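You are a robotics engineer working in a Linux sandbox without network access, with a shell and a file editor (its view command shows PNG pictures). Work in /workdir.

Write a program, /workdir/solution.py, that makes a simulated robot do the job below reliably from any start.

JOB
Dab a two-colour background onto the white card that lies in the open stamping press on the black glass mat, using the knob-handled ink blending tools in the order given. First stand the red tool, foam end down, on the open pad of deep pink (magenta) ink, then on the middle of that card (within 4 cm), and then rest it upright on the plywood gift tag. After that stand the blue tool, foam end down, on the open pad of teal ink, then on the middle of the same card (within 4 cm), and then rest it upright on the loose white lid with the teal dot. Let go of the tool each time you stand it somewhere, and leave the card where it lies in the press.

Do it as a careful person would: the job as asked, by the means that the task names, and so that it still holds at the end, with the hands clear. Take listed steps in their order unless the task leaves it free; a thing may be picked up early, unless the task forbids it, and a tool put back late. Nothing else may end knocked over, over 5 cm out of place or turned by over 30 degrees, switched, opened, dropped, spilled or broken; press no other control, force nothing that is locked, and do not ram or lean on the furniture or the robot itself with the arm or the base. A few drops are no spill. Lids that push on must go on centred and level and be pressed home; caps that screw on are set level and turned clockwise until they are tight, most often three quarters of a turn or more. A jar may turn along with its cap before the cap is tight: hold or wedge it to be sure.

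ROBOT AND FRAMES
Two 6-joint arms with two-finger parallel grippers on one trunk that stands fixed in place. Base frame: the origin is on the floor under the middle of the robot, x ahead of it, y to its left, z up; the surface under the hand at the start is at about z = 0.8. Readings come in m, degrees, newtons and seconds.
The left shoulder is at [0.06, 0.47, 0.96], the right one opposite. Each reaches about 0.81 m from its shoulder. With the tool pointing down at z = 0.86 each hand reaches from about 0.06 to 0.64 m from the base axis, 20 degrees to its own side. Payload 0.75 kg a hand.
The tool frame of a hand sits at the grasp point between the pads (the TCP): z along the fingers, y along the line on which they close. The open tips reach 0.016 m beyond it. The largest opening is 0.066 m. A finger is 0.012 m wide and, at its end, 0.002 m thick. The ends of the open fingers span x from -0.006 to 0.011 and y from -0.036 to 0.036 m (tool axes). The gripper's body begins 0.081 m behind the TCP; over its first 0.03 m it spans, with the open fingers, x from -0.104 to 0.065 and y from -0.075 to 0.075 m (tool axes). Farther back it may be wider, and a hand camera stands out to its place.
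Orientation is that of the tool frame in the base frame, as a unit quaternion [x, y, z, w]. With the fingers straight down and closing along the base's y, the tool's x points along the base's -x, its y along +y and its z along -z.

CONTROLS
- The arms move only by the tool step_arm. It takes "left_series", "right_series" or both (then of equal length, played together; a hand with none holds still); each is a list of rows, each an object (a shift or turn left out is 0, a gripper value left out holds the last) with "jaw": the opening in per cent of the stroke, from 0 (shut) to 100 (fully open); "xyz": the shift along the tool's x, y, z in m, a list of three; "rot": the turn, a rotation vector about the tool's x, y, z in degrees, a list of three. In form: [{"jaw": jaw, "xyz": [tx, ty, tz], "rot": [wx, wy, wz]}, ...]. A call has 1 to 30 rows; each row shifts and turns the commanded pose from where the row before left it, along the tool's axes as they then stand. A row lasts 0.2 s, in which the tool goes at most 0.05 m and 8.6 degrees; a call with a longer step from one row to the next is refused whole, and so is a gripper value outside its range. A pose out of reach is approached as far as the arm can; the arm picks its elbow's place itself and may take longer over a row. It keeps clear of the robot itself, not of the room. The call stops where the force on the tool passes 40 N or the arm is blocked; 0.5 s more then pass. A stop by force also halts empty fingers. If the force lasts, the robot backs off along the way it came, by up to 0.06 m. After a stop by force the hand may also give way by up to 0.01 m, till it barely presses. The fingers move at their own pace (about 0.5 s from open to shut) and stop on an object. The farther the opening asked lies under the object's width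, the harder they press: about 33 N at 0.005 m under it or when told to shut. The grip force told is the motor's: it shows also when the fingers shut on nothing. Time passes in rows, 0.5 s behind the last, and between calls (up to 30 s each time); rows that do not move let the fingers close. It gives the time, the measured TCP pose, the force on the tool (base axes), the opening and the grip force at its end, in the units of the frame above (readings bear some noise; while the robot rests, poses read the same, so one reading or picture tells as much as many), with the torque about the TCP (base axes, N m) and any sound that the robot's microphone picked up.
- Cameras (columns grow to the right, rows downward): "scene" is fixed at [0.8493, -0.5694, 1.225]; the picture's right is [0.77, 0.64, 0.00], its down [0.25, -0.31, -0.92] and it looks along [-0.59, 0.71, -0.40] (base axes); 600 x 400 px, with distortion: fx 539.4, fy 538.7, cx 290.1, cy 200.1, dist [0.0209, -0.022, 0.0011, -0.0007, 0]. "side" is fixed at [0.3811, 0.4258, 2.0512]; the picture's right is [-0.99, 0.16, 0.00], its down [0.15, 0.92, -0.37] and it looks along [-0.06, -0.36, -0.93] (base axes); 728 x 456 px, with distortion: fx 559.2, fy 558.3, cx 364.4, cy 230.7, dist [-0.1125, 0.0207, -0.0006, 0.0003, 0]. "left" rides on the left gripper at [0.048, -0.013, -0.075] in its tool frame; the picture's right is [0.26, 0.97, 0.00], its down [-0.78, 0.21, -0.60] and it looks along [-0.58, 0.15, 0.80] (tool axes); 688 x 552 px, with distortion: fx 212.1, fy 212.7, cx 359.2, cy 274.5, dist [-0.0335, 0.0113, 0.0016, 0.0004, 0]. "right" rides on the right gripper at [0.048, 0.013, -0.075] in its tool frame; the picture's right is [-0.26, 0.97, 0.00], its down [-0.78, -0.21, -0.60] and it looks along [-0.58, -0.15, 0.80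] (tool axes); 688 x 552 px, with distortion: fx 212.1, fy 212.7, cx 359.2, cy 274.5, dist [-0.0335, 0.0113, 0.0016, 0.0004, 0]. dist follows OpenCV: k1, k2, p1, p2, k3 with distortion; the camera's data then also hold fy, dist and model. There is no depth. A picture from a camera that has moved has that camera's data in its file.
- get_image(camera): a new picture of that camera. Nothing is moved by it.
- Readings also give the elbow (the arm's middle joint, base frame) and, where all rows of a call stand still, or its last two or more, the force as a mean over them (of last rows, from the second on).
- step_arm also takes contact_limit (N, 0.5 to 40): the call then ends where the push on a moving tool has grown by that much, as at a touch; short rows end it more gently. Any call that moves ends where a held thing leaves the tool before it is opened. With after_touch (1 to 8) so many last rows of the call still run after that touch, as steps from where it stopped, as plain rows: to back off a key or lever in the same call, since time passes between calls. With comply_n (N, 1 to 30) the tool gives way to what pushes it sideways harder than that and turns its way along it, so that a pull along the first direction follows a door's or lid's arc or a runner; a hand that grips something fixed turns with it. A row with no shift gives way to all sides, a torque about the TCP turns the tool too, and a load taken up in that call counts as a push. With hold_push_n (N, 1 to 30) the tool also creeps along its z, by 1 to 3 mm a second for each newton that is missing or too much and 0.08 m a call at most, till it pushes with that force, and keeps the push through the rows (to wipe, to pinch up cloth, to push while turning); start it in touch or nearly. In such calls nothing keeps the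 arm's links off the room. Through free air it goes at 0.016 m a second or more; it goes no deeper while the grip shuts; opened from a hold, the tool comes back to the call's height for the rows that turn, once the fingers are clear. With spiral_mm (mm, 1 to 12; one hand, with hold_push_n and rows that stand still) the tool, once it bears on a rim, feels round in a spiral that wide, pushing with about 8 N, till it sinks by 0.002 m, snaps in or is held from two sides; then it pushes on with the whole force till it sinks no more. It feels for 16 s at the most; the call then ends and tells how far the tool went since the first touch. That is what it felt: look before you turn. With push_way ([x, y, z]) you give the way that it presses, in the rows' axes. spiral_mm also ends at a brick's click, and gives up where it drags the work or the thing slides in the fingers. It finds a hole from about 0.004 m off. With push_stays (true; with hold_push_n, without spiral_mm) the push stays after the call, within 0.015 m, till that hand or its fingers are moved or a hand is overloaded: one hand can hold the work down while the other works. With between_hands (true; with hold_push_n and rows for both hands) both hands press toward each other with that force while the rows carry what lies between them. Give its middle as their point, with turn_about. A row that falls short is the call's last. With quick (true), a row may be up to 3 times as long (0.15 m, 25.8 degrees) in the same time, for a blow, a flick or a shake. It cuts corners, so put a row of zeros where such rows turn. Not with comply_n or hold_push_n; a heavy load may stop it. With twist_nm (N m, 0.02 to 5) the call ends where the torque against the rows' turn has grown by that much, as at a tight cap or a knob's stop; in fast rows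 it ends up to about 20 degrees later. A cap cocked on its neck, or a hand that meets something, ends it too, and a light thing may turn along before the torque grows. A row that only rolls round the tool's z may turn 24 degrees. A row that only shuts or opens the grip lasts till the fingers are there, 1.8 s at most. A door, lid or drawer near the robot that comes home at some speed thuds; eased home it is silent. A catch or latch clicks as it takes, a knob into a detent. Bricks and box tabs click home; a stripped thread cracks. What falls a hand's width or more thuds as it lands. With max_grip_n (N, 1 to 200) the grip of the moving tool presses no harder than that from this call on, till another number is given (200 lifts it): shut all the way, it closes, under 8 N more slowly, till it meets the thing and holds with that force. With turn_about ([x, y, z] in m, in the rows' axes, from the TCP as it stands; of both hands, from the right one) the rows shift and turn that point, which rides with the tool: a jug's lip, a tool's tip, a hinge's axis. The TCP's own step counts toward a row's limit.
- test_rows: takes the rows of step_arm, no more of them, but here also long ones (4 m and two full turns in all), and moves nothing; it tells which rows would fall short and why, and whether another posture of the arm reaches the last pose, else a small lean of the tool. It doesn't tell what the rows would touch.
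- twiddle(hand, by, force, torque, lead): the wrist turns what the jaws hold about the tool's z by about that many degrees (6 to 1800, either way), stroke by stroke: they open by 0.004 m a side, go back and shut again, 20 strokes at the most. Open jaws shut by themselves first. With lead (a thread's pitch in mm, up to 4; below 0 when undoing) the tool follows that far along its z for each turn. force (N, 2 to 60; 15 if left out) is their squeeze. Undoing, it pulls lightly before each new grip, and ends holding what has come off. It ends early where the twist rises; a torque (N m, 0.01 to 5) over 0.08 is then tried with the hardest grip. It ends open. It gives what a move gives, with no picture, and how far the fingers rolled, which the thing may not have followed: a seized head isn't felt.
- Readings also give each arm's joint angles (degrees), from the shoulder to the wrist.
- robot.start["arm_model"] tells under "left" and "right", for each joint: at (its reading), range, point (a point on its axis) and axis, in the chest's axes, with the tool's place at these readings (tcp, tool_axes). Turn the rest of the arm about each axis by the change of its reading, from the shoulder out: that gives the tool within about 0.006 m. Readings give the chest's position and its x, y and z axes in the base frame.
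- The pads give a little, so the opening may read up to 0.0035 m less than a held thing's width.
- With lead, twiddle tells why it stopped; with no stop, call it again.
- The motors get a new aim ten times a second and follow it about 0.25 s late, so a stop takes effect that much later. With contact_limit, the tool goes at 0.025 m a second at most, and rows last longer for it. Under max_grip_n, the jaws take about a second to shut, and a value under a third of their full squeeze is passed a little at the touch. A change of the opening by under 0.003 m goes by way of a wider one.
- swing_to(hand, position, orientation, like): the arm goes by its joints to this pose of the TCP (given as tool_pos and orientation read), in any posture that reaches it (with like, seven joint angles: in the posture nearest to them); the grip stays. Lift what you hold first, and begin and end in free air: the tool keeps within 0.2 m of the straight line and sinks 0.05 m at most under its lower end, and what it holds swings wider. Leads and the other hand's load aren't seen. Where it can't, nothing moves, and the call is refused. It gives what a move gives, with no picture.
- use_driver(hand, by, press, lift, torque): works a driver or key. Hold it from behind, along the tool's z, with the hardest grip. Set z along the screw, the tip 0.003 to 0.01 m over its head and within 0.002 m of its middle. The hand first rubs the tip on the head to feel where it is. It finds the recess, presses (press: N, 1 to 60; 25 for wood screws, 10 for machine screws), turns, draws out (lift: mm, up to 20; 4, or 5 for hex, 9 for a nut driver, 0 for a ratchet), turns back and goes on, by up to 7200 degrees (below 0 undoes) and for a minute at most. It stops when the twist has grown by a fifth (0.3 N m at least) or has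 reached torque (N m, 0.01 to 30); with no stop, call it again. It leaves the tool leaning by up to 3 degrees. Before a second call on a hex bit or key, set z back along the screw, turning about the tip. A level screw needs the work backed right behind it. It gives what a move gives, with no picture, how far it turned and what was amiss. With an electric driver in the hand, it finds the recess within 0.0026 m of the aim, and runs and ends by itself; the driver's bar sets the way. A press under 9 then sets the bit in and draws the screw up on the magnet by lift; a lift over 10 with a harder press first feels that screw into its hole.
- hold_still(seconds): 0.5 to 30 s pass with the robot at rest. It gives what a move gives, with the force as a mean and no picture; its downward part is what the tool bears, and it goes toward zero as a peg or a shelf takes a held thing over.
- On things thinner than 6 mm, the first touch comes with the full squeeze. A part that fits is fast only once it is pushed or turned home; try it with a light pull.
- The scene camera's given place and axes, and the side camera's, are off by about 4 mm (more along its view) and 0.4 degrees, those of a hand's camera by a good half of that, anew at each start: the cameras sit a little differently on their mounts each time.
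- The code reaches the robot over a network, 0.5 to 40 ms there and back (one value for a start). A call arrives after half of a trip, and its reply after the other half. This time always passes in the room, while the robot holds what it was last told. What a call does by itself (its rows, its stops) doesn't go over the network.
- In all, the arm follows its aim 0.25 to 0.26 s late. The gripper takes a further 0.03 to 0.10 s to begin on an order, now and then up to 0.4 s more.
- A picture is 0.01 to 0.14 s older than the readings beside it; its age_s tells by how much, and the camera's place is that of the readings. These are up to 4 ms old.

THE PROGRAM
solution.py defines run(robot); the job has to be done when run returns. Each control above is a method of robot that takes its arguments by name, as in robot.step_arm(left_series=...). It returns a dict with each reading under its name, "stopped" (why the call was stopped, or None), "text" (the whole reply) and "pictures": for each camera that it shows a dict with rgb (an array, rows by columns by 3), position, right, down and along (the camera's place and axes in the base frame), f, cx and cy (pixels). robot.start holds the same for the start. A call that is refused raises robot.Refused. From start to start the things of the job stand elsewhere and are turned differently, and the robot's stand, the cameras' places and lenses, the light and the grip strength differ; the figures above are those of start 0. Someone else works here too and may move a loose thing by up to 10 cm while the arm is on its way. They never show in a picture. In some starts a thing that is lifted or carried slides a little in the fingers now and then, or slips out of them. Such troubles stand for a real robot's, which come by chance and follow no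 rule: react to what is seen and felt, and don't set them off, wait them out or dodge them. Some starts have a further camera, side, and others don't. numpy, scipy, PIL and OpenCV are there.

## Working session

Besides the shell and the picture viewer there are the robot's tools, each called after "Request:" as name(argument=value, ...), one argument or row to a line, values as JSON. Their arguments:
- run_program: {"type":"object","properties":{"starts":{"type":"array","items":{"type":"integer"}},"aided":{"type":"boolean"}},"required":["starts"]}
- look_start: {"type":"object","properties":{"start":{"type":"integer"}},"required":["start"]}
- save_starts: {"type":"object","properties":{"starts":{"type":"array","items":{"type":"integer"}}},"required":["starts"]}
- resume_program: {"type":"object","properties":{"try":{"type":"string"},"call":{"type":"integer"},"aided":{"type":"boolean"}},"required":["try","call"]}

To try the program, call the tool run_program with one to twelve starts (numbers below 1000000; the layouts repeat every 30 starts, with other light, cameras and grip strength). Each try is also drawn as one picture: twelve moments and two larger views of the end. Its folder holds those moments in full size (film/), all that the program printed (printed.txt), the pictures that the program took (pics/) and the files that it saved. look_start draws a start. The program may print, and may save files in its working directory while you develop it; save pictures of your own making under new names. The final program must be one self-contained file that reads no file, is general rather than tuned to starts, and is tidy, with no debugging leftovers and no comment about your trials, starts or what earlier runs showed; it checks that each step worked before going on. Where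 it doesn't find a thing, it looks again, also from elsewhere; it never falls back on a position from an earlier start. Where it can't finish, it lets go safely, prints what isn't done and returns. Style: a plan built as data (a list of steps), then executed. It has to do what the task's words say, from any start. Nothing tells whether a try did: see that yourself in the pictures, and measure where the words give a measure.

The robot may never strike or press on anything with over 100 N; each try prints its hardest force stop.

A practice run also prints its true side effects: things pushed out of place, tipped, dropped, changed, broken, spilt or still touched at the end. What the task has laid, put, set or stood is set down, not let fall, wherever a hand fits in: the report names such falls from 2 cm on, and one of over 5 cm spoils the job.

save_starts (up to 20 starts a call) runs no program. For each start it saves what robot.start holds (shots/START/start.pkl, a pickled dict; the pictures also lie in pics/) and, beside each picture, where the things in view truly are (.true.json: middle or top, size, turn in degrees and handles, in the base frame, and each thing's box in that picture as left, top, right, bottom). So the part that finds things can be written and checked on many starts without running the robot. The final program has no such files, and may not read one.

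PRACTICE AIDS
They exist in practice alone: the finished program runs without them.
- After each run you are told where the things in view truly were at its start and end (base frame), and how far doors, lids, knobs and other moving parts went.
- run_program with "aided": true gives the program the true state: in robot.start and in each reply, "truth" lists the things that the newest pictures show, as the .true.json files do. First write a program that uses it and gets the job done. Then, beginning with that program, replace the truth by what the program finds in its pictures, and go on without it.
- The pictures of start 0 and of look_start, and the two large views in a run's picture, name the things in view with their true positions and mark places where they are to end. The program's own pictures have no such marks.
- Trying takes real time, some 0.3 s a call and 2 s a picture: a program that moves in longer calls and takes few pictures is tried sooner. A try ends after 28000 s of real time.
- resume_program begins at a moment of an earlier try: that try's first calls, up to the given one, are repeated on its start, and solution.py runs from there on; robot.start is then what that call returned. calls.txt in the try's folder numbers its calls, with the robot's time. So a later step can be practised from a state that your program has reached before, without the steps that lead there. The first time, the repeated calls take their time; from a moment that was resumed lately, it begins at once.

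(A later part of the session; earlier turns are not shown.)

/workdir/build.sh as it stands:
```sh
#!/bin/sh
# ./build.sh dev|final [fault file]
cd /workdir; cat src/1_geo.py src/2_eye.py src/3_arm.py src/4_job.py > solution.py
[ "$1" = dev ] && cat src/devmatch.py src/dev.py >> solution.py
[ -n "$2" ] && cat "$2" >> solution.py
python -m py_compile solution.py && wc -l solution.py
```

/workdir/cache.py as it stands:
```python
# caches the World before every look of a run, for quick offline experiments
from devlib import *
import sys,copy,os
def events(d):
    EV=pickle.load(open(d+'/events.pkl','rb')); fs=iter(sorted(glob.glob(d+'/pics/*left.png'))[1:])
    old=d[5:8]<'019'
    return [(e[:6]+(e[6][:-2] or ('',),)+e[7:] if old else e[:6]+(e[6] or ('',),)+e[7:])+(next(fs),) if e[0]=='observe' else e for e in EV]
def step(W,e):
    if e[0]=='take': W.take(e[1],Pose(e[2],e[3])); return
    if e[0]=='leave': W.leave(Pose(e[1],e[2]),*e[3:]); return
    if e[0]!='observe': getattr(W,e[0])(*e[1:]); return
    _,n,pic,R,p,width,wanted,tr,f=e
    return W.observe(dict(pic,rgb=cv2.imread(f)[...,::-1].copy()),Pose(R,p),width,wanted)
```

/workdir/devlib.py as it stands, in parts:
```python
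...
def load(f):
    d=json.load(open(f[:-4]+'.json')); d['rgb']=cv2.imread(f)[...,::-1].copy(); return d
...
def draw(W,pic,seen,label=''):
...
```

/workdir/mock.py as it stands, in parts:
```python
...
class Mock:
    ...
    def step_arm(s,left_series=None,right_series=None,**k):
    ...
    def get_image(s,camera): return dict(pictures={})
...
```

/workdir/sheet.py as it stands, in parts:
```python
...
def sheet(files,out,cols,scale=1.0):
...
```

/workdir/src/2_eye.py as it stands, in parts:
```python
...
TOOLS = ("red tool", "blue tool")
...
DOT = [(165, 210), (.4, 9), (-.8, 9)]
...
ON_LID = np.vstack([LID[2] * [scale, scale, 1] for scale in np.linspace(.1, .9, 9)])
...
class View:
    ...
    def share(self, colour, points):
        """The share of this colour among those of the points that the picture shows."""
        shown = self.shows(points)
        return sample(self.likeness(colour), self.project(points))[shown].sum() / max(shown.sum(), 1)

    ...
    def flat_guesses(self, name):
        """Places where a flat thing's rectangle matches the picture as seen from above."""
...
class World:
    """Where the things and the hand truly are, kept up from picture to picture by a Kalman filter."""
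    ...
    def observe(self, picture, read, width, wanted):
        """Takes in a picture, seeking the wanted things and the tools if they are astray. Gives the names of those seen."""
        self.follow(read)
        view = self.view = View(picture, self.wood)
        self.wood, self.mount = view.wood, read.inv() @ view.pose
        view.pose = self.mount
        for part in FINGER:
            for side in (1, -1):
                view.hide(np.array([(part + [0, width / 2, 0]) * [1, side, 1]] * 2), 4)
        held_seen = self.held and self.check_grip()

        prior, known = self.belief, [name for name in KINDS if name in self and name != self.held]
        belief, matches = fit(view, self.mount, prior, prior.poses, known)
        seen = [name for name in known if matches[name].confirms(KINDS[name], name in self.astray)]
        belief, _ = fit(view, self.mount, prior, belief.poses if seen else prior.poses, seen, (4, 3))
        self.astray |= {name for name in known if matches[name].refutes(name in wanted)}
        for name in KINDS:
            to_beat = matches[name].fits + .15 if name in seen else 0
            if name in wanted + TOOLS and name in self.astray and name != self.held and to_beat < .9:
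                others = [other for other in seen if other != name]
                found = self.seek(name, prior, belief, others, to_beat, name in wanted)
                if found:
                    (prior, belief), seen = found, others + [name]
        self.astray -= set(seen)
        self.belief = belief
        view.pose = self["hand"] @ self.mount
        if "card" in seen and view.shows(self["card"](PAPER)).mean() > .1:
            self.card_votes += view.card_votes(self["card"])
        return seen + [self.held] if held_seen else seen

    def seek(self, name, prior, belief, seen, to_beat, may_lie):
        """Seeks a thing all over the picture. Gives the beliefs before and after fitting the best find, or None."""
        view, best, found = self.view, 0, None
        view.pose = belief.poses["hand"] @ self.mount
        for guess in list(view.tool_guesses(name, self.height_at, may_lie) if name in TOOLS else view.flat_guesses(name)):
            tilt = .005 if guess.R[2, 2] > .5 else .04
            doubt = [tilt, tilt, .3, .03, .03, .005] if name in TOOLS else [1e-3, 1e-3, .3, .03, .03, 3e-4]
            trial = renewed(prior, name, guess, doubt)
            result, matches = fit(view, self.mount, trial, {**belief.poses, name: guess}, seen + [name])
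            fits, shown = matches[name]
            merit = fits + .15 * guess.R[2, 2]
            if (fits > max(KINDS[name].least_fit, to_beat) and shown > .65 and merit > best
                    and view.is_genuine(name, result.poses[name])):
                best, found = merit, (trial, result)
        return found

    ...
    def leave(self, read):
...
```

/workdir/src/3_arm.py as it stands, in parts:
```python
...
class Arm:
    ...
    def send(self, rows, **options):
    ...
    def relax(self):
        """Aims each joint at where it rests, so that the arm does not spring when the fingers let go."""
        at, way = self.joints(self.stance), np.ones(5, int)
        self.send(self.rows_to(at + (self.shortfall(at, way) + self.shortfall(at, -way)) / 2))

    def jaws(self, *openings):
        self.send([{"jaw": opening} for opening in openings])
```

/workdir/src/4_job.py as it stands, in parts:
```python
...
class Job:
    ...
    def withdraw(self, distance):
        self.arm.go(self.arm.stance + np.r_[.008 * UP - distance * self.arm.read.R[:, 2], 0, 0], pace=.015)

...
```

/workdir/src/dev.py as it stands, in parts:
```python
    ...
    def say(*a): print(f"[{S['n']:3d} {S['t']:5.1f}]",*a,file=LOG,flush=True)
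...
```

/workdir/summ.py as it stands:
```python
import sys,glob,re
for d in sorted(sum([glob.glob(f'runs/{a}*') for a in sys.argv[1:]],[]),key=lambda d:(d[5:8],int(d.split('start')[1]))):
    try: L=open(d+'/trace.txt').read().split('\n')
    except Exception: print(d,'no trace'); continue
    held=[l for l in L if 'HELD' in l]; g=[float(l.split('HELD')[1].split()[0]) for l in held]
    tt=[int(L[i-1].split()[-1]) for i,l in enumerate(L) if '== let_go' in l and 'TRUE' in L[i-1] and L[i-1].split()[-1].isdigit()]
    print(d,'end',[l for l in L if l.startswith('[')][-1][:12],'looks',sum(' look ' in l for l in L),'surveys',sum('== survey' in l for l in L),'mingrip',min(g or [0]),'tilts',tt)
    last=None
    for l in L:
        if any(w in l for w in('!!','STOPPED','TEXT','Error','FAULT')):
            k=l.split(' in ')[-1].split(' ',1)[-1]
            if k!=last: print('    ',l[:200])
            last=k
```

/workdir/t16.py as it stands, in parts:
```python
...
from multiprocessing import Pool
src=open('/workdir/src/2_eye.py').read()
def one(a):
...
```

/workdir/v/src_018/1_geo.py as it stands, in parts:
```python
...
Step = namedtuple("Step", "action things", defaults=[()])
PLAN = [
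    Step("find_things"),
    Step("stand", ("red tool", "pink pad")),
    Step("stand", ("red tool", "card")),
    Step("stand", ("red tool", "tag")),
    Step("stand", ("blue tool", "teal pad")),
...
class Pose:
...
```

```bash
cd /workdir && python3 - <<'E'
p='src/2_eye.py'; s=open(p).read()
def rep(a,b):
    global s
    assert s.count(a)==1,a; s=s.replace(a,b)
rep('and to_beat < .9:','and to_beat < .98:')
rep('and shown > .65','and shown > least_shown')
rep('''        view, best, found = self.view, 0, None
''','''        view, best, found = self.view, 0, None
        least_shown = .45 if name in self and name not in TOOLS else .65
''')
open(p,'w').write(s)
E
cat > t18.py <<'E'
from cache import *
name=sys.argv[1]; ims=[]
for d in sys.argv[2:]:
    E=events('runs/'+d); W=World(Pose(E[0][3],E[0][4]))
    for e in E:
        if e[0]=='observe' and e[6]==(name,) and W.held:
            step(W,e); v=W.view; print(d,e[1],W.matches[name],'dot',v.share(DOT,W[name](ON_LID)),[np.round((g.p-W[name].p)[:2]*1000) for g in v.flat_guesses(name)]); ims.append(draw(W,dict(rgb=cv2.imread(e[-1])[...,::-1]),[name])[:,150:550]); break
        step(W,e)
sheet(ims,'v/a.png',3,1)
E
python3 t18.py lid 020_start62 020_start95 020_start128
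```

```text
020_start62 116 Match(fits=np.float32(1.0), shown=np.float64(0.875)) dot 0.0 [array([283.,   8.]), array([1., 2.])]
020_start95 113 Match(fits=np.float32(1.0), shown=np.float64(0.8375)) dot 0.0003199658703071672 [array([1., 3.]), array([268.,   6.]), array([127.,  75.])]
020_start128 120 Match(fits=np.float32(1.0), shown=np.float64(0.875)) dot 0.0 [array([2., 3.]), array([281.,   3.])]
```

View /workdir/v/a.png

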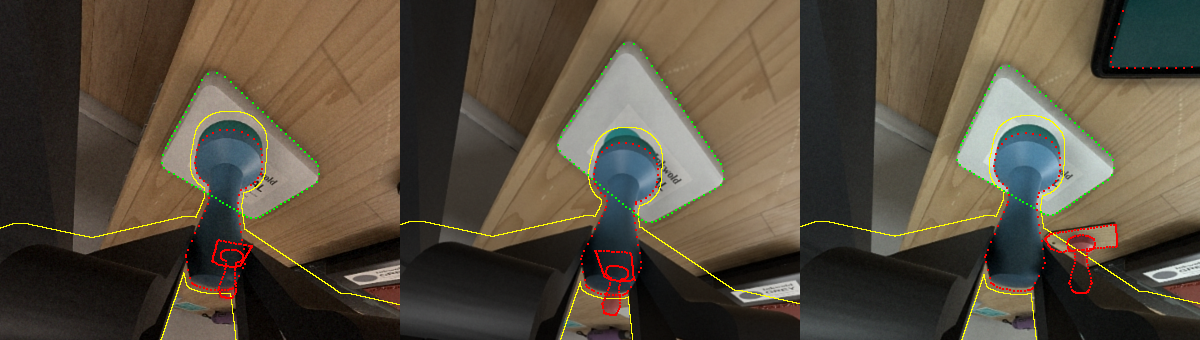

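```bash
cd /workdir && ./build.sh dev
```

```text
1059 solution.py
```

Request:
run_program(
  starts=[31266,2933,136],
  aided=true,
)

```text
start 31266: the program ran to its end; ended at 178 s after 136 calls; force stops 0; side effects: none; picture: runs/022_start31266/film.png
truly, at the start (base frame, m): ink blending tool middle [0.451, 0.131, 0.835], turned -110.0 degrees; pink ink pad middle [0.417, 0.028, 0.809], turned 3.0 degrees; card panel middle [0.667, 0.184, 0.81], its own corners [[0.596, 0.236, 0.81], [0.598, 0.127, 0.81], [0.739, 0.131, 0.81], [0.737, 0.24, 0.81]], 100% lying open; plywood gift tag middle [0.341, -0.172, 0.801], turned -160.0 degrees; ink blending tool middle [0.295, 0.245, 0.835], turned -132.0 degrees; teal ink pad middle [0.292, 0.111, 0.809], turned 180.0 degrees; teal ink pad lid middle [0.3, -0.08, 0.806], turned -90.0 degrees; grey ink pad lid middle [0.529, -0.072, 0.82], turned 2.0 degrees; grey ink pad middle [0.529, -0.072, 0.814], turned 2.0 degrees; background stamp middle [0.67, -0.064, 0.817], turned -89.0 degrees; masking tape strip middle [0.642, 0.076, 0.813], turned -90.0 degrees; lilac ink pad middle [0.659, 0.346, 0.814], turned -105.0 degrees; stamping press lid middle [0.699, -0.046, 0.812], turned to 181.0 degrees (shut 0.0, open 181.0); foam pad middle [0.699, -0.055, 0.807], its own corners [[0.586, 0.023, 0.807], [0.594, -0.143, 0.806], [0.812, -0.133, 0.807], [0.804, 0.033, 0.807]], 100% lying open; spare card panel middle [0.62, -0.35, 0.8], its own corners [[0.553, -0.293, 0.8], [0.547, -0.4, 0.8], [0.687, -0.408, 0.8], [0.693, -0.3, 0.8]], 100% lying open
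truly, at the end (base frame, m): ink blending tool middle [0.343, -0.173, 0.838], turned -140.0 degrees; pink ink pad middle [0.417, 0.028, 0.809], turned 3.0 degrees; card panel middle [0.668, 0.184, 0.81], its own corners [[0.596, 0.237, 0.81], [0.598, 0.128, 0.81], [0.739, 0.131, 0.81], [0.737, 0.24, 0.81]], 100% lying open; plywood gift tag middle [0.341, -0.173, 0.801], turned -160.0 degrees; ink blending tool middle [0.3, -0.082, 0.848], turned -156.0 degrees; teal ink pad middle [0.292, 0.111, 0.809], turned 180.0 degrees; teal ink pad lid middle [0.3, -0.08, 0.806], turned -90.0 degrees; grey ink pad lid middle [0.529, -0.072, 0.82], turned 2.0 degrees; cleaning cloth middle [0.405, -0.674, 0.803], its own corners [[0.296, -0.577, 0.803], [0.305, -0.772, 0.803], [0.501, -0.764, 0.806], [0.493, -0.57, 0.803]], 100% lying open; masking tape strip middle [0.642, 0.076, 0.813], turned -90.0 degrees; grey ink pad middle [0.529, -0.072, 0.814], turned 2.0 degrees; stamping press middle [0.698, 0.16, 0.812], turned -90.0 degrees; scrap paper sheet middle [0.698, 0.162, 0.809], its own corners [[0.589, 0.245, 0.809], [0.59, 0.079, 0.809], [0.807, 0.08, 0.809], [0.806, 0.246, 0.809]], 100% lying open; lilac ink pad middle [0.659, 0.346, 0.814], turned -105.0 degrees; glass craft mat middle [0.708, 0.106, 0.802], turned -90.0 degrees
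truly, parts that move: stamping press lid turns from 0 (shut) to 181 (open) degrees: 181 at the start, 181 to 181 on the way, 181 at the end

start 2933: the program ran to its end; ended at 181 s after 137 calls; force stops 0; side effects: none; picture: runs/022_start2933/film.png
truly, at the start (base frame, m): ink blending tool middle [0.411, 0.135, 0.835], turned -24.0 degrees; pink ink pad middle [0.427, 0.048, 0.809], turned 72.0 degrees; card panel middle [0.667, 0.134, 0.81], its own corners [[0.596, 0.187, 0.81], [0.598, 0.078, 0.81], [0.739, 0.081, 0.81], [0.737, 0.19, 0.81]], 100% lying open; plywood gift tag middle [0.382, -0.223, 0.801], turned -88.0 degrees; ink blending tool middle [0.281, 0.155, 0.835], turned -75.0 degrees; teal ink pad middle [0.286, 0.004, 0.809], turned -66.0 degrees; teal ink pad lid middle [0.3, -0.13, 0.806], turned -90.0 degrees; masking tape strip middle [0.642, 0.026, 0.813], turned -90.0 degrees; lilac ink pad middle [0.659, 0.296, 0.814], turned -105.0 degrees; grey ink pad lid middle [0.529, -0.122, 0.82], turned 2.0 degrees; grey ink pad middle [0.529, -0.122, 0.814], turned 2.0 degrees; stamping press middle [0.698, 0.11, 0.812], turned -90.0 degrees; scrap paper sheet middle [0.698, 0.112, 0.809], its own corners [[0.589, 0.194, 0.809], [0.59, 0.029, 0.809], [0.807, 0.03, 0.809], [0.806, 0.196, 0.809]], 100% lying open; glass craft mat middle [0.708, 0.056, 0.802], turned -90.0 degrees; background stamp middle [0.67, -0.113, 0.817], turned -89.0 degrees; stamping press lid middle [0.699, -0.096, 0.812], turned to 181.0 degrees (shut 0.0, open 181.0)
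truly, at the end (base frame, m): ink blending tool middle [0.383, -0.225, 0.838], turned -39.0 degrees; pink ink pad middle [0.427, 0.048, 0.809], turned 72.0 degrees; card panel middle [0.668, 0.134, 0.81], its own corners [[0.596, 0.187, 0.81], [0.599, 0.078, 0.81], [0.74, 0.082, 0.81], [0.737, 0.191, 0.81]], 100% lying open; plywood gift tag middle [0.382, -0.223, 0.801], turned -88.0 degrees; ink blending tool middle [0.3, -0.133, 0.848], turned -89.0 degrees; teal ink pad middle [0.286, 0.004, 0.809], turned -66.0 degrees; teal ink pad lid middle [0.3, -0.13, 0.806], turned -90.0 degrees; masking tape strip middle [0.642, 0.026, 0.813], turned -90.0 degrees; cleaning cloth middle [0.405, -0.724, 0.803], its own corners [[0.296, -0.627, 0.803], [0.305, -0.822, 0.803], [0.502, -0.814, 0.806], [0.493, -0.62, 0.803]], 100% lying open; lilac ink pad middle [0.659, 0.296, 0.814], turned -105.0 degrees; grey ink pad lid middle [0.529, -0.122, 0.82], turned 2.0 degrees; grey ink pad middle [0.529, -0.122, 0.814], turned 2.0 degrees; stamping press middle [0.698, 0.11, 0.812], turned -90.0 degrees; scrap paper sheet middle [0.698, 0.113, 0.809], its own corners [[0.589, 0.195, 0.809], [0.59, 0.029, 0.809], [0.807, 0.03, 0.809], [0.806, 0.196, 0.809]], 100% lying open; glass craft mat middle [0.708, 0.057, 0.802], turned -90.0 degrees
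truly, parts that move: stamping press lid turns from 0 (shut) to 181 (open) degrees: 181 at the start, 181 to 181 on the way, 181 at the end

start 136: the program ran to its end; ended at 179 s after 137 calls; force stops 0; side effects: none; picture: runs/022_start136/film.png
truly, at the start (base frame, m): ink blending tool middle [0.471, 0.173, 0.835], turned -86.0 degrees; pink ink pad middle [0.412, 0.051, 0.809], turned -2.0 degrees; card panel middle [0.667, 0.184, 0.81], its own corners [[0.596, 0.237, 0.81], [0.598, 0.128, 0.81], [0.739, 0.131, 0.81], [0.737, 0.24, 0.81]], 100% lying open; plywood gift tag middle [0.427, -0.121, 0.801], turned 30.0 degrees; ink blending tool middle [0.307, 0.25, 0.835], turned 99.0 degrees; teal ink pad middle [0.308, 0.098, 0.809], turned 174.0 degrees; teal ink pad lid middle [0.3, -0.08, 0.806], turned -90.0 degrees; grey ink pad lid middle [0.529, -0.072, 0.82], turned 2.0 degrees; grey ink pad middle [0.529, -0.072, 0.814], turned 2.0 degrees; lilac ink pad middle [0.659, 0.346, 0.814], turned -105.0 degrees; masking tape strip middle [0.642, 0.076, 0.813], turned -90.0 degrees; background stamp middle [0.67, -0.063, 0.817], turned -89.0 degrees; stamping press middle [0.698, 0.16, 0.812], turned -90.0 degrees; scrap paper sheet middle [0.698, 0.162, 0.809], its own corners [[0.589, 0.244, 0.809], [0.59, 0.079, 0.809], [0.807, 0.08, 0.809], [0.806, 0.246, 0.809]], 100% lying open; stamping press lid middle [0.699, -0.046, 0.812], turned to 181.0 degrees (shut 0.0, open 181.0); foam pad middle [0.699, -0.055, 0.807], its own corners [[0.586, 0.023, 0.807], [0.594, -0.143, 0.806], [0.812, -0.132, 0.807], [0.804, 0.033, 0.807]], 100% lying open
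truly, at the end (base frame, m): ink blending tool middle [0.429, -0.123, 0.838], turned -99.0 degrees; pink ink pad middle [0.412, 0.051, 0.809], turned -2.0 degrees; card panel middle [0.668, 0.184, 0.81], its own corners [[0.596, 0.237, 0.81], [0.598, 0.128, 0.81], [0.739, 0.131, 0.81], [0.737, 0.24, 0.81]], 100% lying open; plywood gift tag middle [0.427, -0.121, 0.801], turned 30.0 degrees; ink blending tool middle [0.301, -0.081, 0.848], turned 88.0 degrees; teal ink pad middle [0.308, 0.098, 0.809], turned 174.0 degrees; teal ink pad lid middle [0.3, -0.08, 0.806], turned -90.0 degrees; cleaning cloth middle [0.405, -0.674, 0.803], its own corners [[0.296, -0.577, 0.803], [0.305, -0.772, 0.803], [0.502, -0.764, 0.806], [0.493, -0.57, 0.803]], 100% lying open; grey ink pad lid middle [0.529, -0.072, 0.82], turned 2.0 degrees; grey ink pad middle [0.529, -0.072, 0.814], turned 2.0 degrees; masking tape strip middle [0.642, 0.076, 0.813], turned -90.0 degrees; scrap paper sheet middle [0.698, 0.163, 0.809], its own corners [[0.589, 0.245, 0.809], [0.59, 0.079, 0.809], [0.807, 0.081, 0.809], [0.806, 0.246, 0.809]], 100% lying open; stamping press middle [0.698, 0.16, 0.812], turned -90.0 degrees; lilac ink pad middle [0.659, 0.346, 0.814], turned -105.0 degrees; glass craft mat middle [0.708, 0.107, 0.802], turned -90.0 degrees
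truly, parts that move: stamping press lid turns from 0 (shut) to 181 (open) degrees: 181 at the start, 181 to 181 on the way, 181 at the end
```

```bash
cd /workdir; python3 summ.py 022; for d in runs/022*; do echo $d; grep -h "relax\|jaws (42" $d/trace.txt | cut -c1-130; done; grep -h "TRUE" runs/022_start31266/trace.txt | sed 's/.*HELD/HELD/' | cut -c1-130 | head -12
```

```text
runs/022_start136 end [137 179.0]  looks 54 surveys 3 mingrip 0.89 tilts [0, 0]
runs/022_start2933 end [137 181.4]  looks 54 surveys 3 mingrip 0.92 tilts [0, 0, 1]
runs/022_start31266 end [136 178.1]  looks 54 surveys 3 mingrip 0.92 tilts [0, 1]
runs/022_start136
[ 26  36.0] relax () 0.0199 25.8 jump [-0.2  0.2  0.2] F [-5.9, 6.7, -3.1]
[ 27  38.1] jaws (42, 60, 100) 0.066 0.0 jump [ 0.1 -0.3  0.1] F [4.5, -5.2, 0.2]
[ 46  60.7] relax () 0.0195 26.3 jump [ 0.  -0.5  0. ] F [-7.9, 2.4, -3.0]
[ 47  62.8] jaws (42, 60, 100) 0.0655 0.0 jump [ 0.4 -0.4  0.6] F [1.9, -1.8, -0.3]
[ 67  86.8] relax () 0.0198 25.9 jump [ 0.3 -0.1  0.2] F [6.9, -10.4, -0.4]
[ 68  89.0] jaws (42, 60, 100) 0.066 0.1 jump [-0.3  0.4 -0.4] F [-3.3, 5.4, -0.1]
[ 87 112.8] relax () 0.0193 26.3 jump [-0.7 -0.8  0.1] F [-0.4, -1.6, -3.3]
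[ 88 114.5] jaws (42, 60, 100) 0.066 0.0 jump [-0.1 -0.1  0.2] F [-0.9, -1.5, -2.7]
[107 138.4] relax () 0.0198 26.1 jump [ 0.3 -0.5  0.1] F [-1.2, -0.5, -2.9]
[108 140.2] jaws (42, 60, 100) 0.0658 0.0 jump [-0.4  0.6 -0.1] F [-0.4, 1.3, -2.5]
[127 163.9] relax () 0.0193 26.0 jump [-0.1 -0.3  0. ] F [3.1, -5.5, -1.9]
[128 166.3] jaws (42, 60, 100) 0.066 0.1 jump [-0.3 -0.2  0.1] F [0.9, -5.6, 1.9]
runs/022_start2933
[ 24  32.0] relax () 0.0199 19.4 jump [-1.  -0.1 -0.1] F [-4.8, 3.8, -3.1]
[ 25  33.9] jaws (42, 60, 100) 0.0659 0.1 jump [ 0.5 -0.9  1. ] F [1.4, -2.9, -1.4]
[ 45  59.5] relax () 0.0201 20.3 jump [0.7 0.  0.3] F [23.6, -12.1, 1.9]
[ 46  61.2] jaws (42, 60, 100) 0.0659 0.1 jump [-1.6  2.  -4.7] F [13.7, -8.0, 0.0]
[ 67  89.2] relax () 0.0203 19.9 jump [ 0.7 -1.4  3.5] F [-11.5, 18.5, 0.5]
[ 68  90.9] jaws (42, 60, 100) 0.0659 0.1 jump [ 0.  -0.1  0.5] F [-6.7, 12.8, 0.9]
[ 87 115.3] relax () 0.0198 19.6 jump [ 0.2 -0.1 -0.1] F [0.8, -1.9, -3.3]
[ 88 116.8] jaws (42, 60, 100) 0.0657 0.1 jump [0.3 0.4 0. ] F [3.7, -6.3, -4.1]
[107 142.2] relax () 0.0199 20.6 jump [ 0.3 -1.2  0.5] F [8.2, -5.2, -0.1]
[108 143.5] jaws (42, 60, 100) 0.0655 0.0 jump [-0.5  0.4 -0.4] F [-1.8, 1.4, -3.0]
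[127 166.9] relax () 0.0201 20.1 jump [-0.4 -0.5  0. ] F [3.9, -13.2, -1.0]
[128 168.4] jaws (42, 60, 100) 0.0659 0.0 jump [-0.1  0.  -0.2] F [5.3, -13.0, -0.7]
runs/022_start31266
[ 25  33.9] relax () 0.0209 33.3 jump [-0.1 -0.2  0.1] F [1.5, -2.3, -3.2]
[ 26  35.2] jaws (42, 60, 100) 0.0661 0.0 jump [-0.2 -0.2  0.2] F [1.3, -3.4, -2.5]
[ 45  58.2] relax () 0.0206 33.1 jump [ 0.4 -0.6 -0.4] F [18.2, -9.8, 1.5]
[ 46  60.1] jaws (42, 60, 100) 0.0655 0.0 jump [ 0.4 -0.1 -0.2] F [15.2, -7.0, -1.0]
[ 66  86.0] relax () 0.0206 33.4 jump [ 0.1 -0.4  0.3] F [2.2, -5.8, 0.1]
[ 67  87.3] jaws (42, 60, 100) 0.0658 0.1 jump [ 0.4  0.5 -0.1] F [-1.6, 6.5, -2.5]
[ 86 112.1] relax () 0.02 33.2 jump [-0.4 -0.5  0. ] F [-2.7, 4.7, -2.5]
[ 87 113.8] jaws (42, 60, 100) 0.0661 0.1 jump [ 0.3 -0.4  0.3] F [-1.1, 4.3, -2.3]
[106 137.6] relax () 0.0206 32.4 jump [ 0.  -0.8  0. ] F [8.9, -5.5, -1.1]
[107 139.4] jaws (42, 60, 100) 0.0655 0.0 jump [-0.5 -0.2 -0.2] F [14.3, -8.3, -1.4]
[126 163.4] relax () 0.0209 33.5 jump [-0.9 -0.4  0.2] F [-2.7, 3.8, -2.0]
[127 165.1] jaws (42, 60, 100) 0.0658 0.0 jump [1.2 0.2 0.6] F [-0.6, 1.0, -0.6]
HELD 0.95 knob [ 7.5  0.8 -2.9] axis 28 tilt [0.2 2.4] footz 0.8219 TRUE z 0.8235 tilt 3  CARD [-30.8  20.7]
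HELD 0.93 knob [ 6.5  1.4 -2.6] axis 30 tilt [ 1.7 -1.3] footz 0.8542 TRUE z 0.8555 tilt 3  CARD [-30.9  21. ]
HELD 0.93 knob [ 6.7  1.9 -2.8] axis 30 tilt [0.3 0.6] footz 0.8327 TRUE z 0.8335 tilt 1  CARD [-30.9  21.6]
HELD 0.92 knob [ 6.3  1.2 -2.5] axis 31 tilt [-0.6 -0.8] footz 0.8177 TRUE z 0.8185 tilt 1  CARD [-30.9  22. ]
HELD 0.94 knob [ 6.4  1.8 -2.9] axis 31 tilt [0.2 1.6] footz 0.8412 TRUE z 0.8425 tilt 1  CARD [-31.  22.]
HELD 0.95 knob [ 6.   1.4 -2.2] axis 32 tilt [ 0.2 -1.2] footz 0.8491 TRUE z 0.8505 tilt 0  CARD [-31.  22.]
HELD 0.95 knob [ 5.5  1.7 -2. ] axis 32 tilt [0.4 0.1] footz 0.8244 TRUE z 0.8255 tilt 1  CARD [-31.  22.]
HELD 0.98 knob [ 5.8  1.5 -1.9] axis 33 tilt [-0.4 -0.1] footz 0.8090 TRUE z 0.8105 tilt 1  CARD [-31.   21.9]
HELD 0.95 knob [ 1.1  1.6 -2. ] axis 42 tilt [1.4 3. ] footz 0.8355 TRUE z 0.8375 tilt 5  CARD [-30.9  21. ]
HELD 0.95 knob [ 0.8  1.6 -2.8] axis 43 tilt [ 1.9 -1.3] footz 0.8858 TRUE z 0.8875 tilt 2  
HELD 0.95 knob [ 1.2  1.5 -2.3] axis 44 tilt [ 0.5 -0.6] footz 0.8162 TRUE z 0.8175 tilt 0  
HELD 0.95 knob [ 1.   1.6 -2.8] axis 44 tilt [-0.3 -0.2] footz 0.8015 TRUE z 0.8025 tilt 0  
```

```bash
cd /workdir && grep -v "== " runs/022_start2933/trace.txt | sed -n '/^\[ 37/,/^\[ 48/p;/^\[ 62/,/^\[ 69/p' | cut -c1-215
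```

```text
[ 37  50.8] go [0.606, 0.119, 0.91] [42.5  5.5] err [-1.9  0.4  0.4] [-0.2 -0.1] e 61 F [-16.4, 10.1, 0.7] w 0.0201
[ 38  50.8] look [-3.3  1.1  3.7] [6.7 2.7 2.4] card*0.90/0.7 HELD 0.98 knob [ 4.7 -0.6 -1.3] axis 43 tilt [-0.6  0. ] footz 0.8512 TRUE z 0.8525 tilt 1  CARD [-31.5  20.7]
[ 39  53.3] go [0.67, 0.127, 0.883] [42.   5.3] err [-1.3 -0.2 -4.6] [-1.  -0.2] e 38 F [-4.5, 1.8, 3.7] w 0.0201
[ 40  53.3] look [-3.5  1.   3.4] [6.5 3.  3.6] card*0.85/0.4 HELD 0.95 knob [ 4.8 -0.4 -1.2] axis 42 tilt [0.3 0. ] footz 0.8207 TRUE z 0.8215 tilt 1  CARD [-31.4  20.6]
[ 41  55.0] go [0.67, 0.126, 0.873] [41.2  5.5] err [ 3.4 -1.5  9.3] [ 1.3 -0.4] e 38 F [-23.1, 11.9, 1.2] w 0.0201
[ 42  57.1] go [0.67, 0.126, 0.864] [41.2  5.5] err [-0.1  0.4  2.9] [0.6 0.2] e 40 F [-13.5, 6.9, 6.3] w 0.0201
[ 43  58.6] go [0.67, 0.126, 0.86] [41.2  5.5] err [ 0.9 -0.   6.9] [ 0.6 -0.2] e 39 F [-13.8, 7.4, 4.8] w 0.0201
[ 44  58.6] look [-3.5  1.   3.5] [6.5 3.  3. ] card*0.83/0.4 HELD 0.95 knob [ 5.  -0.7 -1.3] axis 42 tilt [-0.2  0.5] footz 0.8084 TRUE z 0.8095 tilt 1  CARD [-31.4  20.5]
[ 45  59.5] relax () 0.0201 20.3 jump [0.7 0.  0.3] F [23.6, -12.1, 1.9]
[ 46  61.2] jaws (42, 60, 100) 0.0659 0.1 jump [-1.6  2.  -4.7] F [13.7, -8.0, 0.0]
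[ 47  63.5] go [0.63, 0.151, 0.923] [41.5  5.4] err [-2.2 -0.4 -6.1] [-0.2  0.1] e 58 F [20.6, -12.6, -1.9] w 0.0659
[ 47  63.5] lag [-0.  -0.1 -0.   0.2  0.   0.1  0.1 -0.2 -0.   0.2]
[ 48  63.5] look [-3.5  0.9  3.4] [5.6 1.9 2.9] card*0.91/0.7 red *1.00/1.0   CARD [-31.1  20.2]
[ 62  84.8] go [0.374, -0.23, 0.871] [70.2  4.2] err [-0.3 -0.8  2.1] [-0.  -0.3] e 34 F [-9.6, 24.7, 5.9] w 0.0203
[ 63  84.8] look [-2.5  3.5  2.3] [2.5 2.1 5.2] tag*0.99/0.3 HELD 0.93 knob [ 0.7 -0.6 -1.1] axis 70 tilt [-0.3  0.9] footz 0.8194 TRUE z 0.8205 tilt 1  
[ 64  86.6] go [0.375, -0.23, 0.862] [69.3  4. ] err [-0.1  0.2 -0.9] [-0.1  0.3] e 33 F [-7.0, 15.5, 5.2] w 0.0203
[ 65  88.3] go [0.375, -0.23, 0.853] [69.3  4. ] err [ 0.8 -1.2  3.5] [0.2 0.1] e 32 F [-6.4, 11.5, 5.6] w 0.0203
[ 66  88.3] look [-3.1  3.3  2.2] [2.2 2.9 5. ] tag*0.98/0.6 HELD 0.95 knob [ 0.6 -0.9 -1.9] axis 70 tilt [-0.6  0.6] footz 0.8025 TRUE z 0.8035 tilt 0  
[ 67  89.2] relax () 0.0203 19.9 jump [ 0.7 -1.4  3.5] F [-11.5, 18.5, 0.5]
[ 68  90.9] jaws (42, 60, 100) 0.0659 0.1 jump [ 0.  -0.1  0.5] F [-6.7, 12.8, 0.9]
[ 69  93.4] go [0.349, -0.173, 0.892] [70.1  4.5] err [ 1.  -1.8  0.6] [0.3 0.3] e 62 F [9.9, -20.6, -8.0] w 0.0659
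```

```bash
cd /workdir && cat > t19.py <<'E'
# true shift of the tool across each release (aided runs)
import glob,pickle,sys,numpy as np
np.set_printoptions(precision=1,suppress=True,linewidth=200)
for run in sys.argv[1:]:
    R=[]
    for d in sorted(glob.glob(f'runs/{run}*')):
        try: E=pickle.load(open(d+'/events.pkl','rb'))
        except Exception: continue
        for i,e in enumerate(E[:-1]):
            if e[0]=='leave' and E[i-1][0]==E[i+1][0]=='observe' and E[i-1][7] and E[i+1][7]:
                a,b=[min([t for t in x[7] if 'blending' in t['name']],key=lambda t:np.linalg.norm(t['centre']-e[2])) for x in (E[i-1],E[i+1])]
                if not R and run==sys.argv[1]: print(a)
                k=[k for k in a if 'turn' in k or 'yaw' in k][0]
                R.append((np.linalg.norm(np.subtract(a['centre'],b['centre'])[:2])*1000,abs((a[k]-b[k]+180)%360-180),a.get('tilt',0)))
    R=np.array(R); print(run,len(R),'shift',np.percentile(R[:,0],[50,75,90,100]),'spin',np.percentile(R[:,1],[50,75,90,100]),'tilt before',np.percentile(R[:,2],[50,90,100]))
E
python3 t19.py 013 014 022
cat > rel.py <<'E'
import numpy as np
def show(robot,tag,r):
    p=robot.get_image(camera='left')
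    t=[t for t in p.get('truth',[]) if 'blending' in t['name']][:1]
    print(tag,r['t'],r['left_tool_pos'],r['left_width'],r['left_grasp_force'],r['left_contact_force'],[(x['centre'],x.get('tilt')) for x in t])
def run(robot):
    for j in (29,34,39,44):
        show(robot,j,robot.step_arm(left_series=[{'jaw':j}]))
    show(robot,'open',robot.step_arm(left_series=[{'jaw':60},{'jaw':100}]))
E
cp rel.py solution.py
```

```text
{'name': 'ink blending tool', 'centre': [0.421, 0.085, 0.854], 'size': [0.032, 0.032, 0.071], 'yaw': -8.0, 'tilt': 1, 'foot_top_z': [0.818, 0.89]}
013 35 shift [1.4 4.2 5.4 8.2] spin [ 0.   1.   2.6 32. ] tilt before [2. 3. 6.]
014 48 shift [1.4 3.  4.4 9.5] spin [ 0.   1.2  7.  14. ] tilt before [1. 4. 8.]
022 18 shift [1.4 2.8 5.  6.4] spin [0.  0.  6.6 9. ] tilt before [1. 3. 3.]
```

Request:
resume_program(
  try="runs/020_start31266",
  call=44,
  aided=true,
)

```text
start 31266: the program ran to its end; ended at 66 s after 10 calls; force stops 0; side effects: none; picture: runs/023_start31266/film.png
truly, at the start (base frame, m): ink blending tool middle [0.451, 0.131, 0.835], turned -110.0 degrees; pink ink pad middle [0.417, 0.028, 0.809], turned 3.0 degrees; card panel middle [0.667, 0.184, 0.81], its own corners [[0.596, 0.236, 0.81], [0.598, 0.127, 0.81], [0.739, 0.131, 0.81], [0.737, 0.24, 0.81]], 100% lying open; plywood gift tag middle [0.341, -0.172, 0.801], turned -160.0 degrees; ink blending tool middle [0.295, 0.245, 0.835], turned -132.0 degrees; teal ink pad middle [0.292, 0.111, 0.809], turned 180.0 degrees; teal ink pad lid middle [0.3, -0.08, 0.806], turned -90.0 degrees; grey ink pad lid middle [0.529, -0.072, 0.82], turned 2.0 degrees; grey ink pad middle [0.529, -0.072, 0.814], turned 2.0 degrees; background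 stamp middle [0.67, -0.064, 0.817], turned -89.0 degrees; masking tape strip middle [0.642, 0.076, 0.813], turned -90.0 degrees; lilac ink pad middle [0.659, 0.346, 0.814], turned -105.0 degrees; stamping press lid middle [0.699, -0.046, 0.812], turned to 181.0 degrees (shut 0.0, open 181.0); foam pad middle [0.699, -0.055, 0.807], its own corners [[0.586, 0.023, 0.807], [0.594, -0.143, 0.806], [0.812, -0.133, 0.807], [0.804, 0.033, 0.807]], 100% lying open; spare card panel middle [0.62, -0.35, 0.8], its own corners [[0.553, -0.293, 0.8], [0.547, -0.4, 0.8], [0.687, -0.408, 0.8], [0.693, -0.3, 0.8]], 100% lying open
truly, at the end (base frame, m): ink blending tool middle [0.668, 0.183, 0.846], turned -102.0 degrees; pink ink pad middle [0.417, 0.028, 0.809], turned 3.0 degrees; card panel middle [0.668, 0.184, 0.81], its own corners [[0.596, 0.237, 0.81], [0.598, 0.128, 0.81], [0.739, 0.131, 0.81], [0.737, 0.24, 0.81]], 100% lying open; plywood gift tag middle [0.341, -0.172, 0.801], turned -160.0 degrees; ink blending tool middle [0.295, 0.245, 0.835], turned -132.0 degrees; teal ink pad middle [0.292, 0.111, 0.809], turned 180.0 degrees; teal ink pad lid middle [0.3, -0.08, 0.806], turned -90.0 degrees; scrap paper sheet middle [0.698, 0.163, 0.809], its own corners [[0.589, 0.245, 0.809], [0.59, 0.079, 0.809], [0.807, 0.08, 0.809], [0.806, 0.246, 0.809]], 100% lying open; stamping press middle [0.698, 0.16, 0.812], turned -90.0 degrees; glass craft mat middle [0.708, 0.106, 0.802], turned -90.0 degrees; masking tape strip middle [0.642, 0.076, 0.813], turned -90.0 degrees; lilac ink pad middle [0.659, 0.346, 0.814], turned -105.0 degrees; lilac ink pad lid middle [0.778, 0.355, 0.811], turned -91.0 degrees; bar magnet middle [0.897, 0.22, 0.807], turned -86.0 degrees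; stamping press lid middle [0.699, -0.046, 0.812], turned to 181.0 degrees (shut 0.0, open 181.0); foam pad middle [0.699, -0.055, 0.807], its own corners [[0.586, 0.023, 0.807], [0.594, -0.143, 0.806], [0.812, -0.133, 0.807], [0.804, 0.033, 0.807]], 100% lying open
truly, parts that move: stamping press lid turns from 0 (shut) to 181 (open) degrees: 181 at the start, 181 to 181 on the way, 181 at the end
29 60.5 [0.6706, 0.1803, 0.8697] 0.0203 7.5 [-6.8, 1.0, 4.7] [([0.667, 0.184, 0.846], 4)]
34 61.8 [0.6702, 0.1826, 0.8656] 0.022 0.1 [1.9, -2.8, 3.7] [([0.668, 0.184, 0.846], 4)]
39 63.1 [0.6701, 0.1827, 0.8651] 0.0261 0.1 [-0.1, -0.7, 3.2] [([0.668, 0.183, 0.846], 4)]
44 64.4 [0.67, 0.1829, 0.8643] 0.029 0.1 [-2.2, 0.8, 2.7] [([0.668, 0.183, 0.846], 4)]
open 65.8 [0.6692, 0.1832, 0.8636] 0.0661 0.1 [-4.8, 1.3, 3.3] [([0.668, 0.183, 0.846], 4)]
```

```bash
cd /workdir && cp v/good_020.py solution.py && cat > t20.py <<'E'
import glob,pickle,sys,numpy as np
np.set_printoptions(precision=1,suppress=True,linewidth=200)
for d in sorted(glob.glob(f'runs/{sys.argv[1]}*')):
    E=pickle.load(open(d+'/events.pkl','rb')); out=[]
    for i,e in enumerate(E[:-1]):
        if e[0]=='leave' and E[i-1][0]==E[i+1][0]=='observe':
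            a,b=[min([t for t in x[7] if 'blending' in t['name']],key=lambda t:np.linalg.norm(t['centre']-e[2])) for x in (E[i-1],E[i+1])]
            out.append(f"{E[i-1][6][0][:4]} {np.round(np.subtract(b['centre'],a['centre'])*1000).astype(int)} t{a.get('tilt')}>{b.get('tilt')} s{b['yaw']-a['yaw']:.0f}")
    print(d[5:],' | '.join(out))
E
python3 t20.py 022; python3 t20.py 014
```

```text
022_start136 pink [0 0 0] t0>0 s0 | card [-2 -4  1] t3>0 s0 | tag [1 0 0] t0>0 s0 | teal [-2 -1 -1] t1>0 s0 | card [ 0 -3  1] t3>2 s8 | lid [0 0 0] t0>0 s0
022_start2933 pink [-1 -1 -1] t1>0 s0 | card [4 5 1] t1>0 s5 | tag [ 1 -2 -1] t0>0 s0 | teal [0 0 0] t0>0 s0 | card [ 1 -2  1] t2>0 s0 | lid [ 0 -1  0] t1>0 s0
022_start31266 pink [ 0  0 -1] t1>0 s0 | card [ 0 -5  0] t1>3 s6 | tag [1 0 0] t0>0 s0 | teal [0 0 0] t0>0 s0 | card [ 0 -5  1] t3>3 s9 | lid [-1 -1  0] t1>0 s0
014_start11 pink [-1  1 -1] t1>0 s0 | card [ 0 -3  0] t1>0 s0 | tag [-2  2 -1] t4>0 s0 | teal [-1 -1 -1] t3>0 s-1 | card [-3 -9  1] t2>3 s-7 | lid [ 1  1 -1] t2>0 s0
014_start12 pink [ 1  0 -1] t2>0 s0 | card [ 0 -1  0] t1>0 s0 | tag [ 0 -1  0] t1>0 s0 | teal [-1  0 -1] t1>0 s-1 | card [-2 -2  0] t6>0 s-5 | lid [ 0  5 -2] t8>0 s-1
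014_start13 pink [-1  0 -1] t1>0 s0 | card [3 7 1] t0>0 s-8 | tag [-1  1 -1] t2>0 s0 | teal [-2  0 -1] t3>0 s-1 | card [-3 -4  1] t3>0 s-3 | lid [-1  0 -1] t1>0 s0
014_start14 pink [0 0 0] t0>0 s0 | card [-2  3  1] t1>0 s14 | tag [-1  0 -1] t2>0 s0 | teal [-1  0 -1] t2>0 s0 | card [-1 -6  1] t1>0 s2 | lid [0 0 0] t0>0 s0
014_start15 pink [-3  2 -1] t3>0 s0 | card [ 0 -4  1] t1>0 s7 | tag [-1  0 -1] t1>0 s0 | teal [ 0  1 -1] t1>0 s0 | card [-2 -3  0] t3>2 s7 | lid [ 0  2 -1] t2>0 s0
014_start18 pink [-2  1 -1] t3>0 s0 | card [-2 -3  1] t1>0 s-9 | tag [1 0 0] t0>0 s0 | teal [0 0 0] t1>0 s0 | card [ 0 -1  0] t1>0 s0 | lid [-1  0  0] t1>0 s0
014_start23 pink [-1  1 -1] t4>0 s0 | card [-4 -1  0] t4>0 s5 | tag [ 1 -2 -1] t1>0 s0 | teal [ 0  0 -1] t1>0 s0 | card [-2 -2  0] t2>0 s-6 | lid [ 0  3 -1] t5>0 s0
014_start5 pink [ 0  0 -1] t1>0 s0 | card [ 0 -1  1] t1>0 s0 | tag [0 0 0] t0>0 s0 | teal [0 0 0] t1>0 s0 | card [ 0 -3  0] t4>1 s4 | lid [ 1  1 -1] t3>0 s0
```

```bash
cd /workdir && cat > src/fault_release.py <<'E'

def inject(robot,say,S):
    PLAN[1:-1]=[Step('stand',('red tool','card'))]*28; K=[0]
    def let_go(J):
        v=K[0]%4 if K[0]<28 else 0; K[0]+=1; A=J.arm; say('VARIANT',v); w=A.width/.066*100
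        A.relax()
        if v==0: A.jaws(42,60,100)
        if v==1: A.jaws(w-.7,w-.7,w-.7,w+4.5,60,100)
        if v==2:
            A.send([{'jaw':0}]*3,max_grip_n=1.5); say('soft',S['r']['left_grasp_force'],A.width); A.send([{'jaw':42},{'jaw':60},{'jaw':100}],max_grip_n=1.5); A.send([{'jaw':100}],max_grip_n=200)
        if v==3:
            A.jaws(w-.7); A.jaws(w+4.2); A.jaws(60,100)
        J.world.leave(A.read); J.withdraw(.07)
    Job.let_go=let_go
E
./build.sh dev src/fault_release.py
```

```text
1073 solution.py
```

Request:
run_program(
  starts=[31266,14],
  aided=true,
)

```text
start 31266: the program ran to its end; ended at 1002 s after 789 calls; force stops 0; side effects: none; picture: runs/024_start31266/film.png
truly, at the start (base frame, m): ink blending tool middle [0.451, 0.131, 0.835], turned -110.0 degrees; pink ink pad middle [0.417, 0.028, 0.809], turned 3.0 degrees; card panel middle [0.667, 0.184, 0.81], its own corners [[0.596, 0.236, 0.81], [0.598, 0.127, 0.81], [0.739, 0.131, 0.81], [0.737, 0.24, 0.81]], 100% lying open; plywood gift tag middle [0.341, -0.172, 0.801], turned -160.0 degrees; ink blending tool middle [0.295, 0.245, 0.835], turned -132.0 degrees; teal ink pad middle [0.292, 0.111, 0.809], turned 180.0 degrees; teal ink pad lid middle [0.3, -0.08, 0.806], turned -90.0 degrees; grey ink pad lid middle [0.529, -0.072, 0.82], turned 2.0 degrees; grey ink pad middle [0.529, -0.072, 0.814], turned 2.0 degrees; background stamp middle [0.67, -0.064, 0.817], turned -89.0 degrees; masking tape strip middle [0.642, 0.076, 0.813], turned -90.0 degrees; lilac ink pad middle [0.659, 0.346, 0.814], turned -105.0 degrees; stamping press lid middle [0.699, -0.046, 0.812], turned to 181.0 degrees (shut 0.0, open 181.0); foam pad middle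 [0.699, -0.055, 0.807], its own corners [[0.586, 0.023, 0.807], [0.594, -0.143, 0.806], [0.812, -0.133, 0.807], [0.804, 0.033, 0.807]], 100% lying open; spare card panel middle [0.62, -0.35, 0.8], its own corners [[0.553, -0.293, 0.8], [0.547, -0.4, 0.8], [0.687, -0.408, 0.8], [0.693, -0.3, 0.8]], 100% lying open
truly, at the end (base frame, m): ink blending tool middle [0.667, 0.183, 0.846], turned -82.0 degrees; pink ink pad middle [0.417, 0.028, 0.809], turned 3.0 degrees; card panel middle [0.668, 0.184, 0.81], its own corners [[0.596, 0.237, 0.81], [0.598, 0.128, 0.81], [0.739, 0.131, 0.81], [0.737, 0.24, 0.81]], 100% lying open; plywood gift tag middle [0.341, -0.172, 0.801], turned -160.0 degrees; ink blending tool middle [0.295, 0.245, 0.835], turned -132.0 degrees; teal ink pad middle [0.292, 0.111, 0.809], turned 180.0 degrees; teal ink pad lid middle [0.3, -0.08, 0.806], turned -90.0 degrees; grey ink pad lid middle [0.529, -0.072, 0.82], turned 2.0 degrees; cleaning cloth middle [0.405, -0.674, 0.803], its own corners [[0.296, -0.577, 0.803], [0.305, -0.772, 0.803], [0.501, -0.764, 0.806], [0.493, -0.57, 0.803]], 100% lying open; masking tape strip middle [0.642, 0.076, 0.813], turned -90.0 degrees; grey ink pad middle [0.529, -0.072, 0.814], turned 2.0 degrees; scrap paper sheet middle [0.698, 0.163, 0.809], its own corners [[0.589, 0.245, 0.809], [0.59, 0.079, 0.809], [0.807, 0.08, 0.809], [0.806, 0.246, 0.809]], 100% lying open; stamping press middle [0.698, 0.16, 0.812], turned -90.0 degrees; lilac ink pad middle [0.659, 0.346, 0.814], turned -105.0 degrees; glass craft mat middle [0.708, 0.106, 0.802], turned -90.0 degrees
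truly, parts that move: stamping press lid turns from 0 (shut) to 181 (open) degrees: 181 at the start, 181 to 181 on the way, 181 at the end

start 14: the program ran to its end; ended at 741 s after 624 calls; force stops 0; side effects: none; picture: runs/024_start14/film.png
truly, at the start (base frame, m): ink blending tool middle [0.451, 0.236, 0.835], turned -132.0 degrees; pink ink pad middle [0.475, 0.111, 0.809], turned 153.0 degrees; card panel middle [0.717, 0.234, 0.81], its own corners [[0.646, 0.286, 0.81], [0.648, 0.177, 0.81], [0.789, 0.181, 0.81], [0.787, 0.29, 0.81]], 100% lying open; plywood gift tag middle [0.449, -0.033, 0.801], turned 82.0 degrees; ink blending tool middle [0.319, 0.239, 0.835], turned -52.0 degrees; teal ink pad middle [0.325, 0.089, 0.809], turned -15.0 degrees; teal ink pad lid middle [0.35, -0.03, 0.806], turned -90.0 degrees; grey ink pad lid middle [0.579, -0.022, 0.82], turned 2.0 degrees; grey ink pad middle [0.579, -0.022, 0.814], turned 2.0 degrees; lilac ink pad middle [0.709, 0.396, 0.814], turned -105.0 degrees; masking tape strip middle [0.692, 0.126, 0.813], turned -90.0 degrees; stamping press middle [0.748, 0.21, 0.812], turned -90.0 degrees; scrap paper sheet middle [0.748, 0.212, 0.809], its own corners [[0.639, 0.294, 0.809], [0.64, 0.129, 0.809], [0.857, 0.13, 0.809], [0.856, 0.295, 0.809]], 100% lying open
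truly, at the end (base frame, m): ink blending tool middle [0.723, 0.228, 0.846], turned -100.0 degrees; pink ink pad middle [0.475, 0.111, 0.809], turned 153.0 degrees; card panel middle [0.718, 0.235, 0.81], its own corners [[0.646, 0.287, 0.81], [0.649, 0.178, 0.81], [0.789, 0.182, 0.81], [0.787, 0.291, 0.81]], 100% lying open; plywood gift tag middle [0.449, -0.033, 0.801], turned 82.0 degrees; ink blending tool middle [0.319, 0.239, 0.835], turned -52.0 degrees; teal ink pad middle [0.325, 0.089, 0.809], turned -15.0 degrees; teal ink pad lid middle [0.35, -0.03, 0.806], turned -90.0 degrees; grey ink pad lid middle [0.579, -0.022, 0.82], turned 2.0 degrees; grey ink pad middle [0.579, -0.022, 0.814], turned 2.0 degrees; cleaning cloth middle [0.455, -0.624, 0.803], its own corners [[0.346, -0.527, 0.803], [0.355, -0.722, 0.803], [0.551, -0.714, 0.806], [0.543, -0.52, 0.803]], 100% lying open; masking tape strip middle [0.692, 0.126, 0.813], turned -90.0 degrees
truly, parts that move: stamping press lid turns from 0 (shut) to 181 (open) degrees: 181 at the start, 181 to 181 on the way, 181 at the end
```

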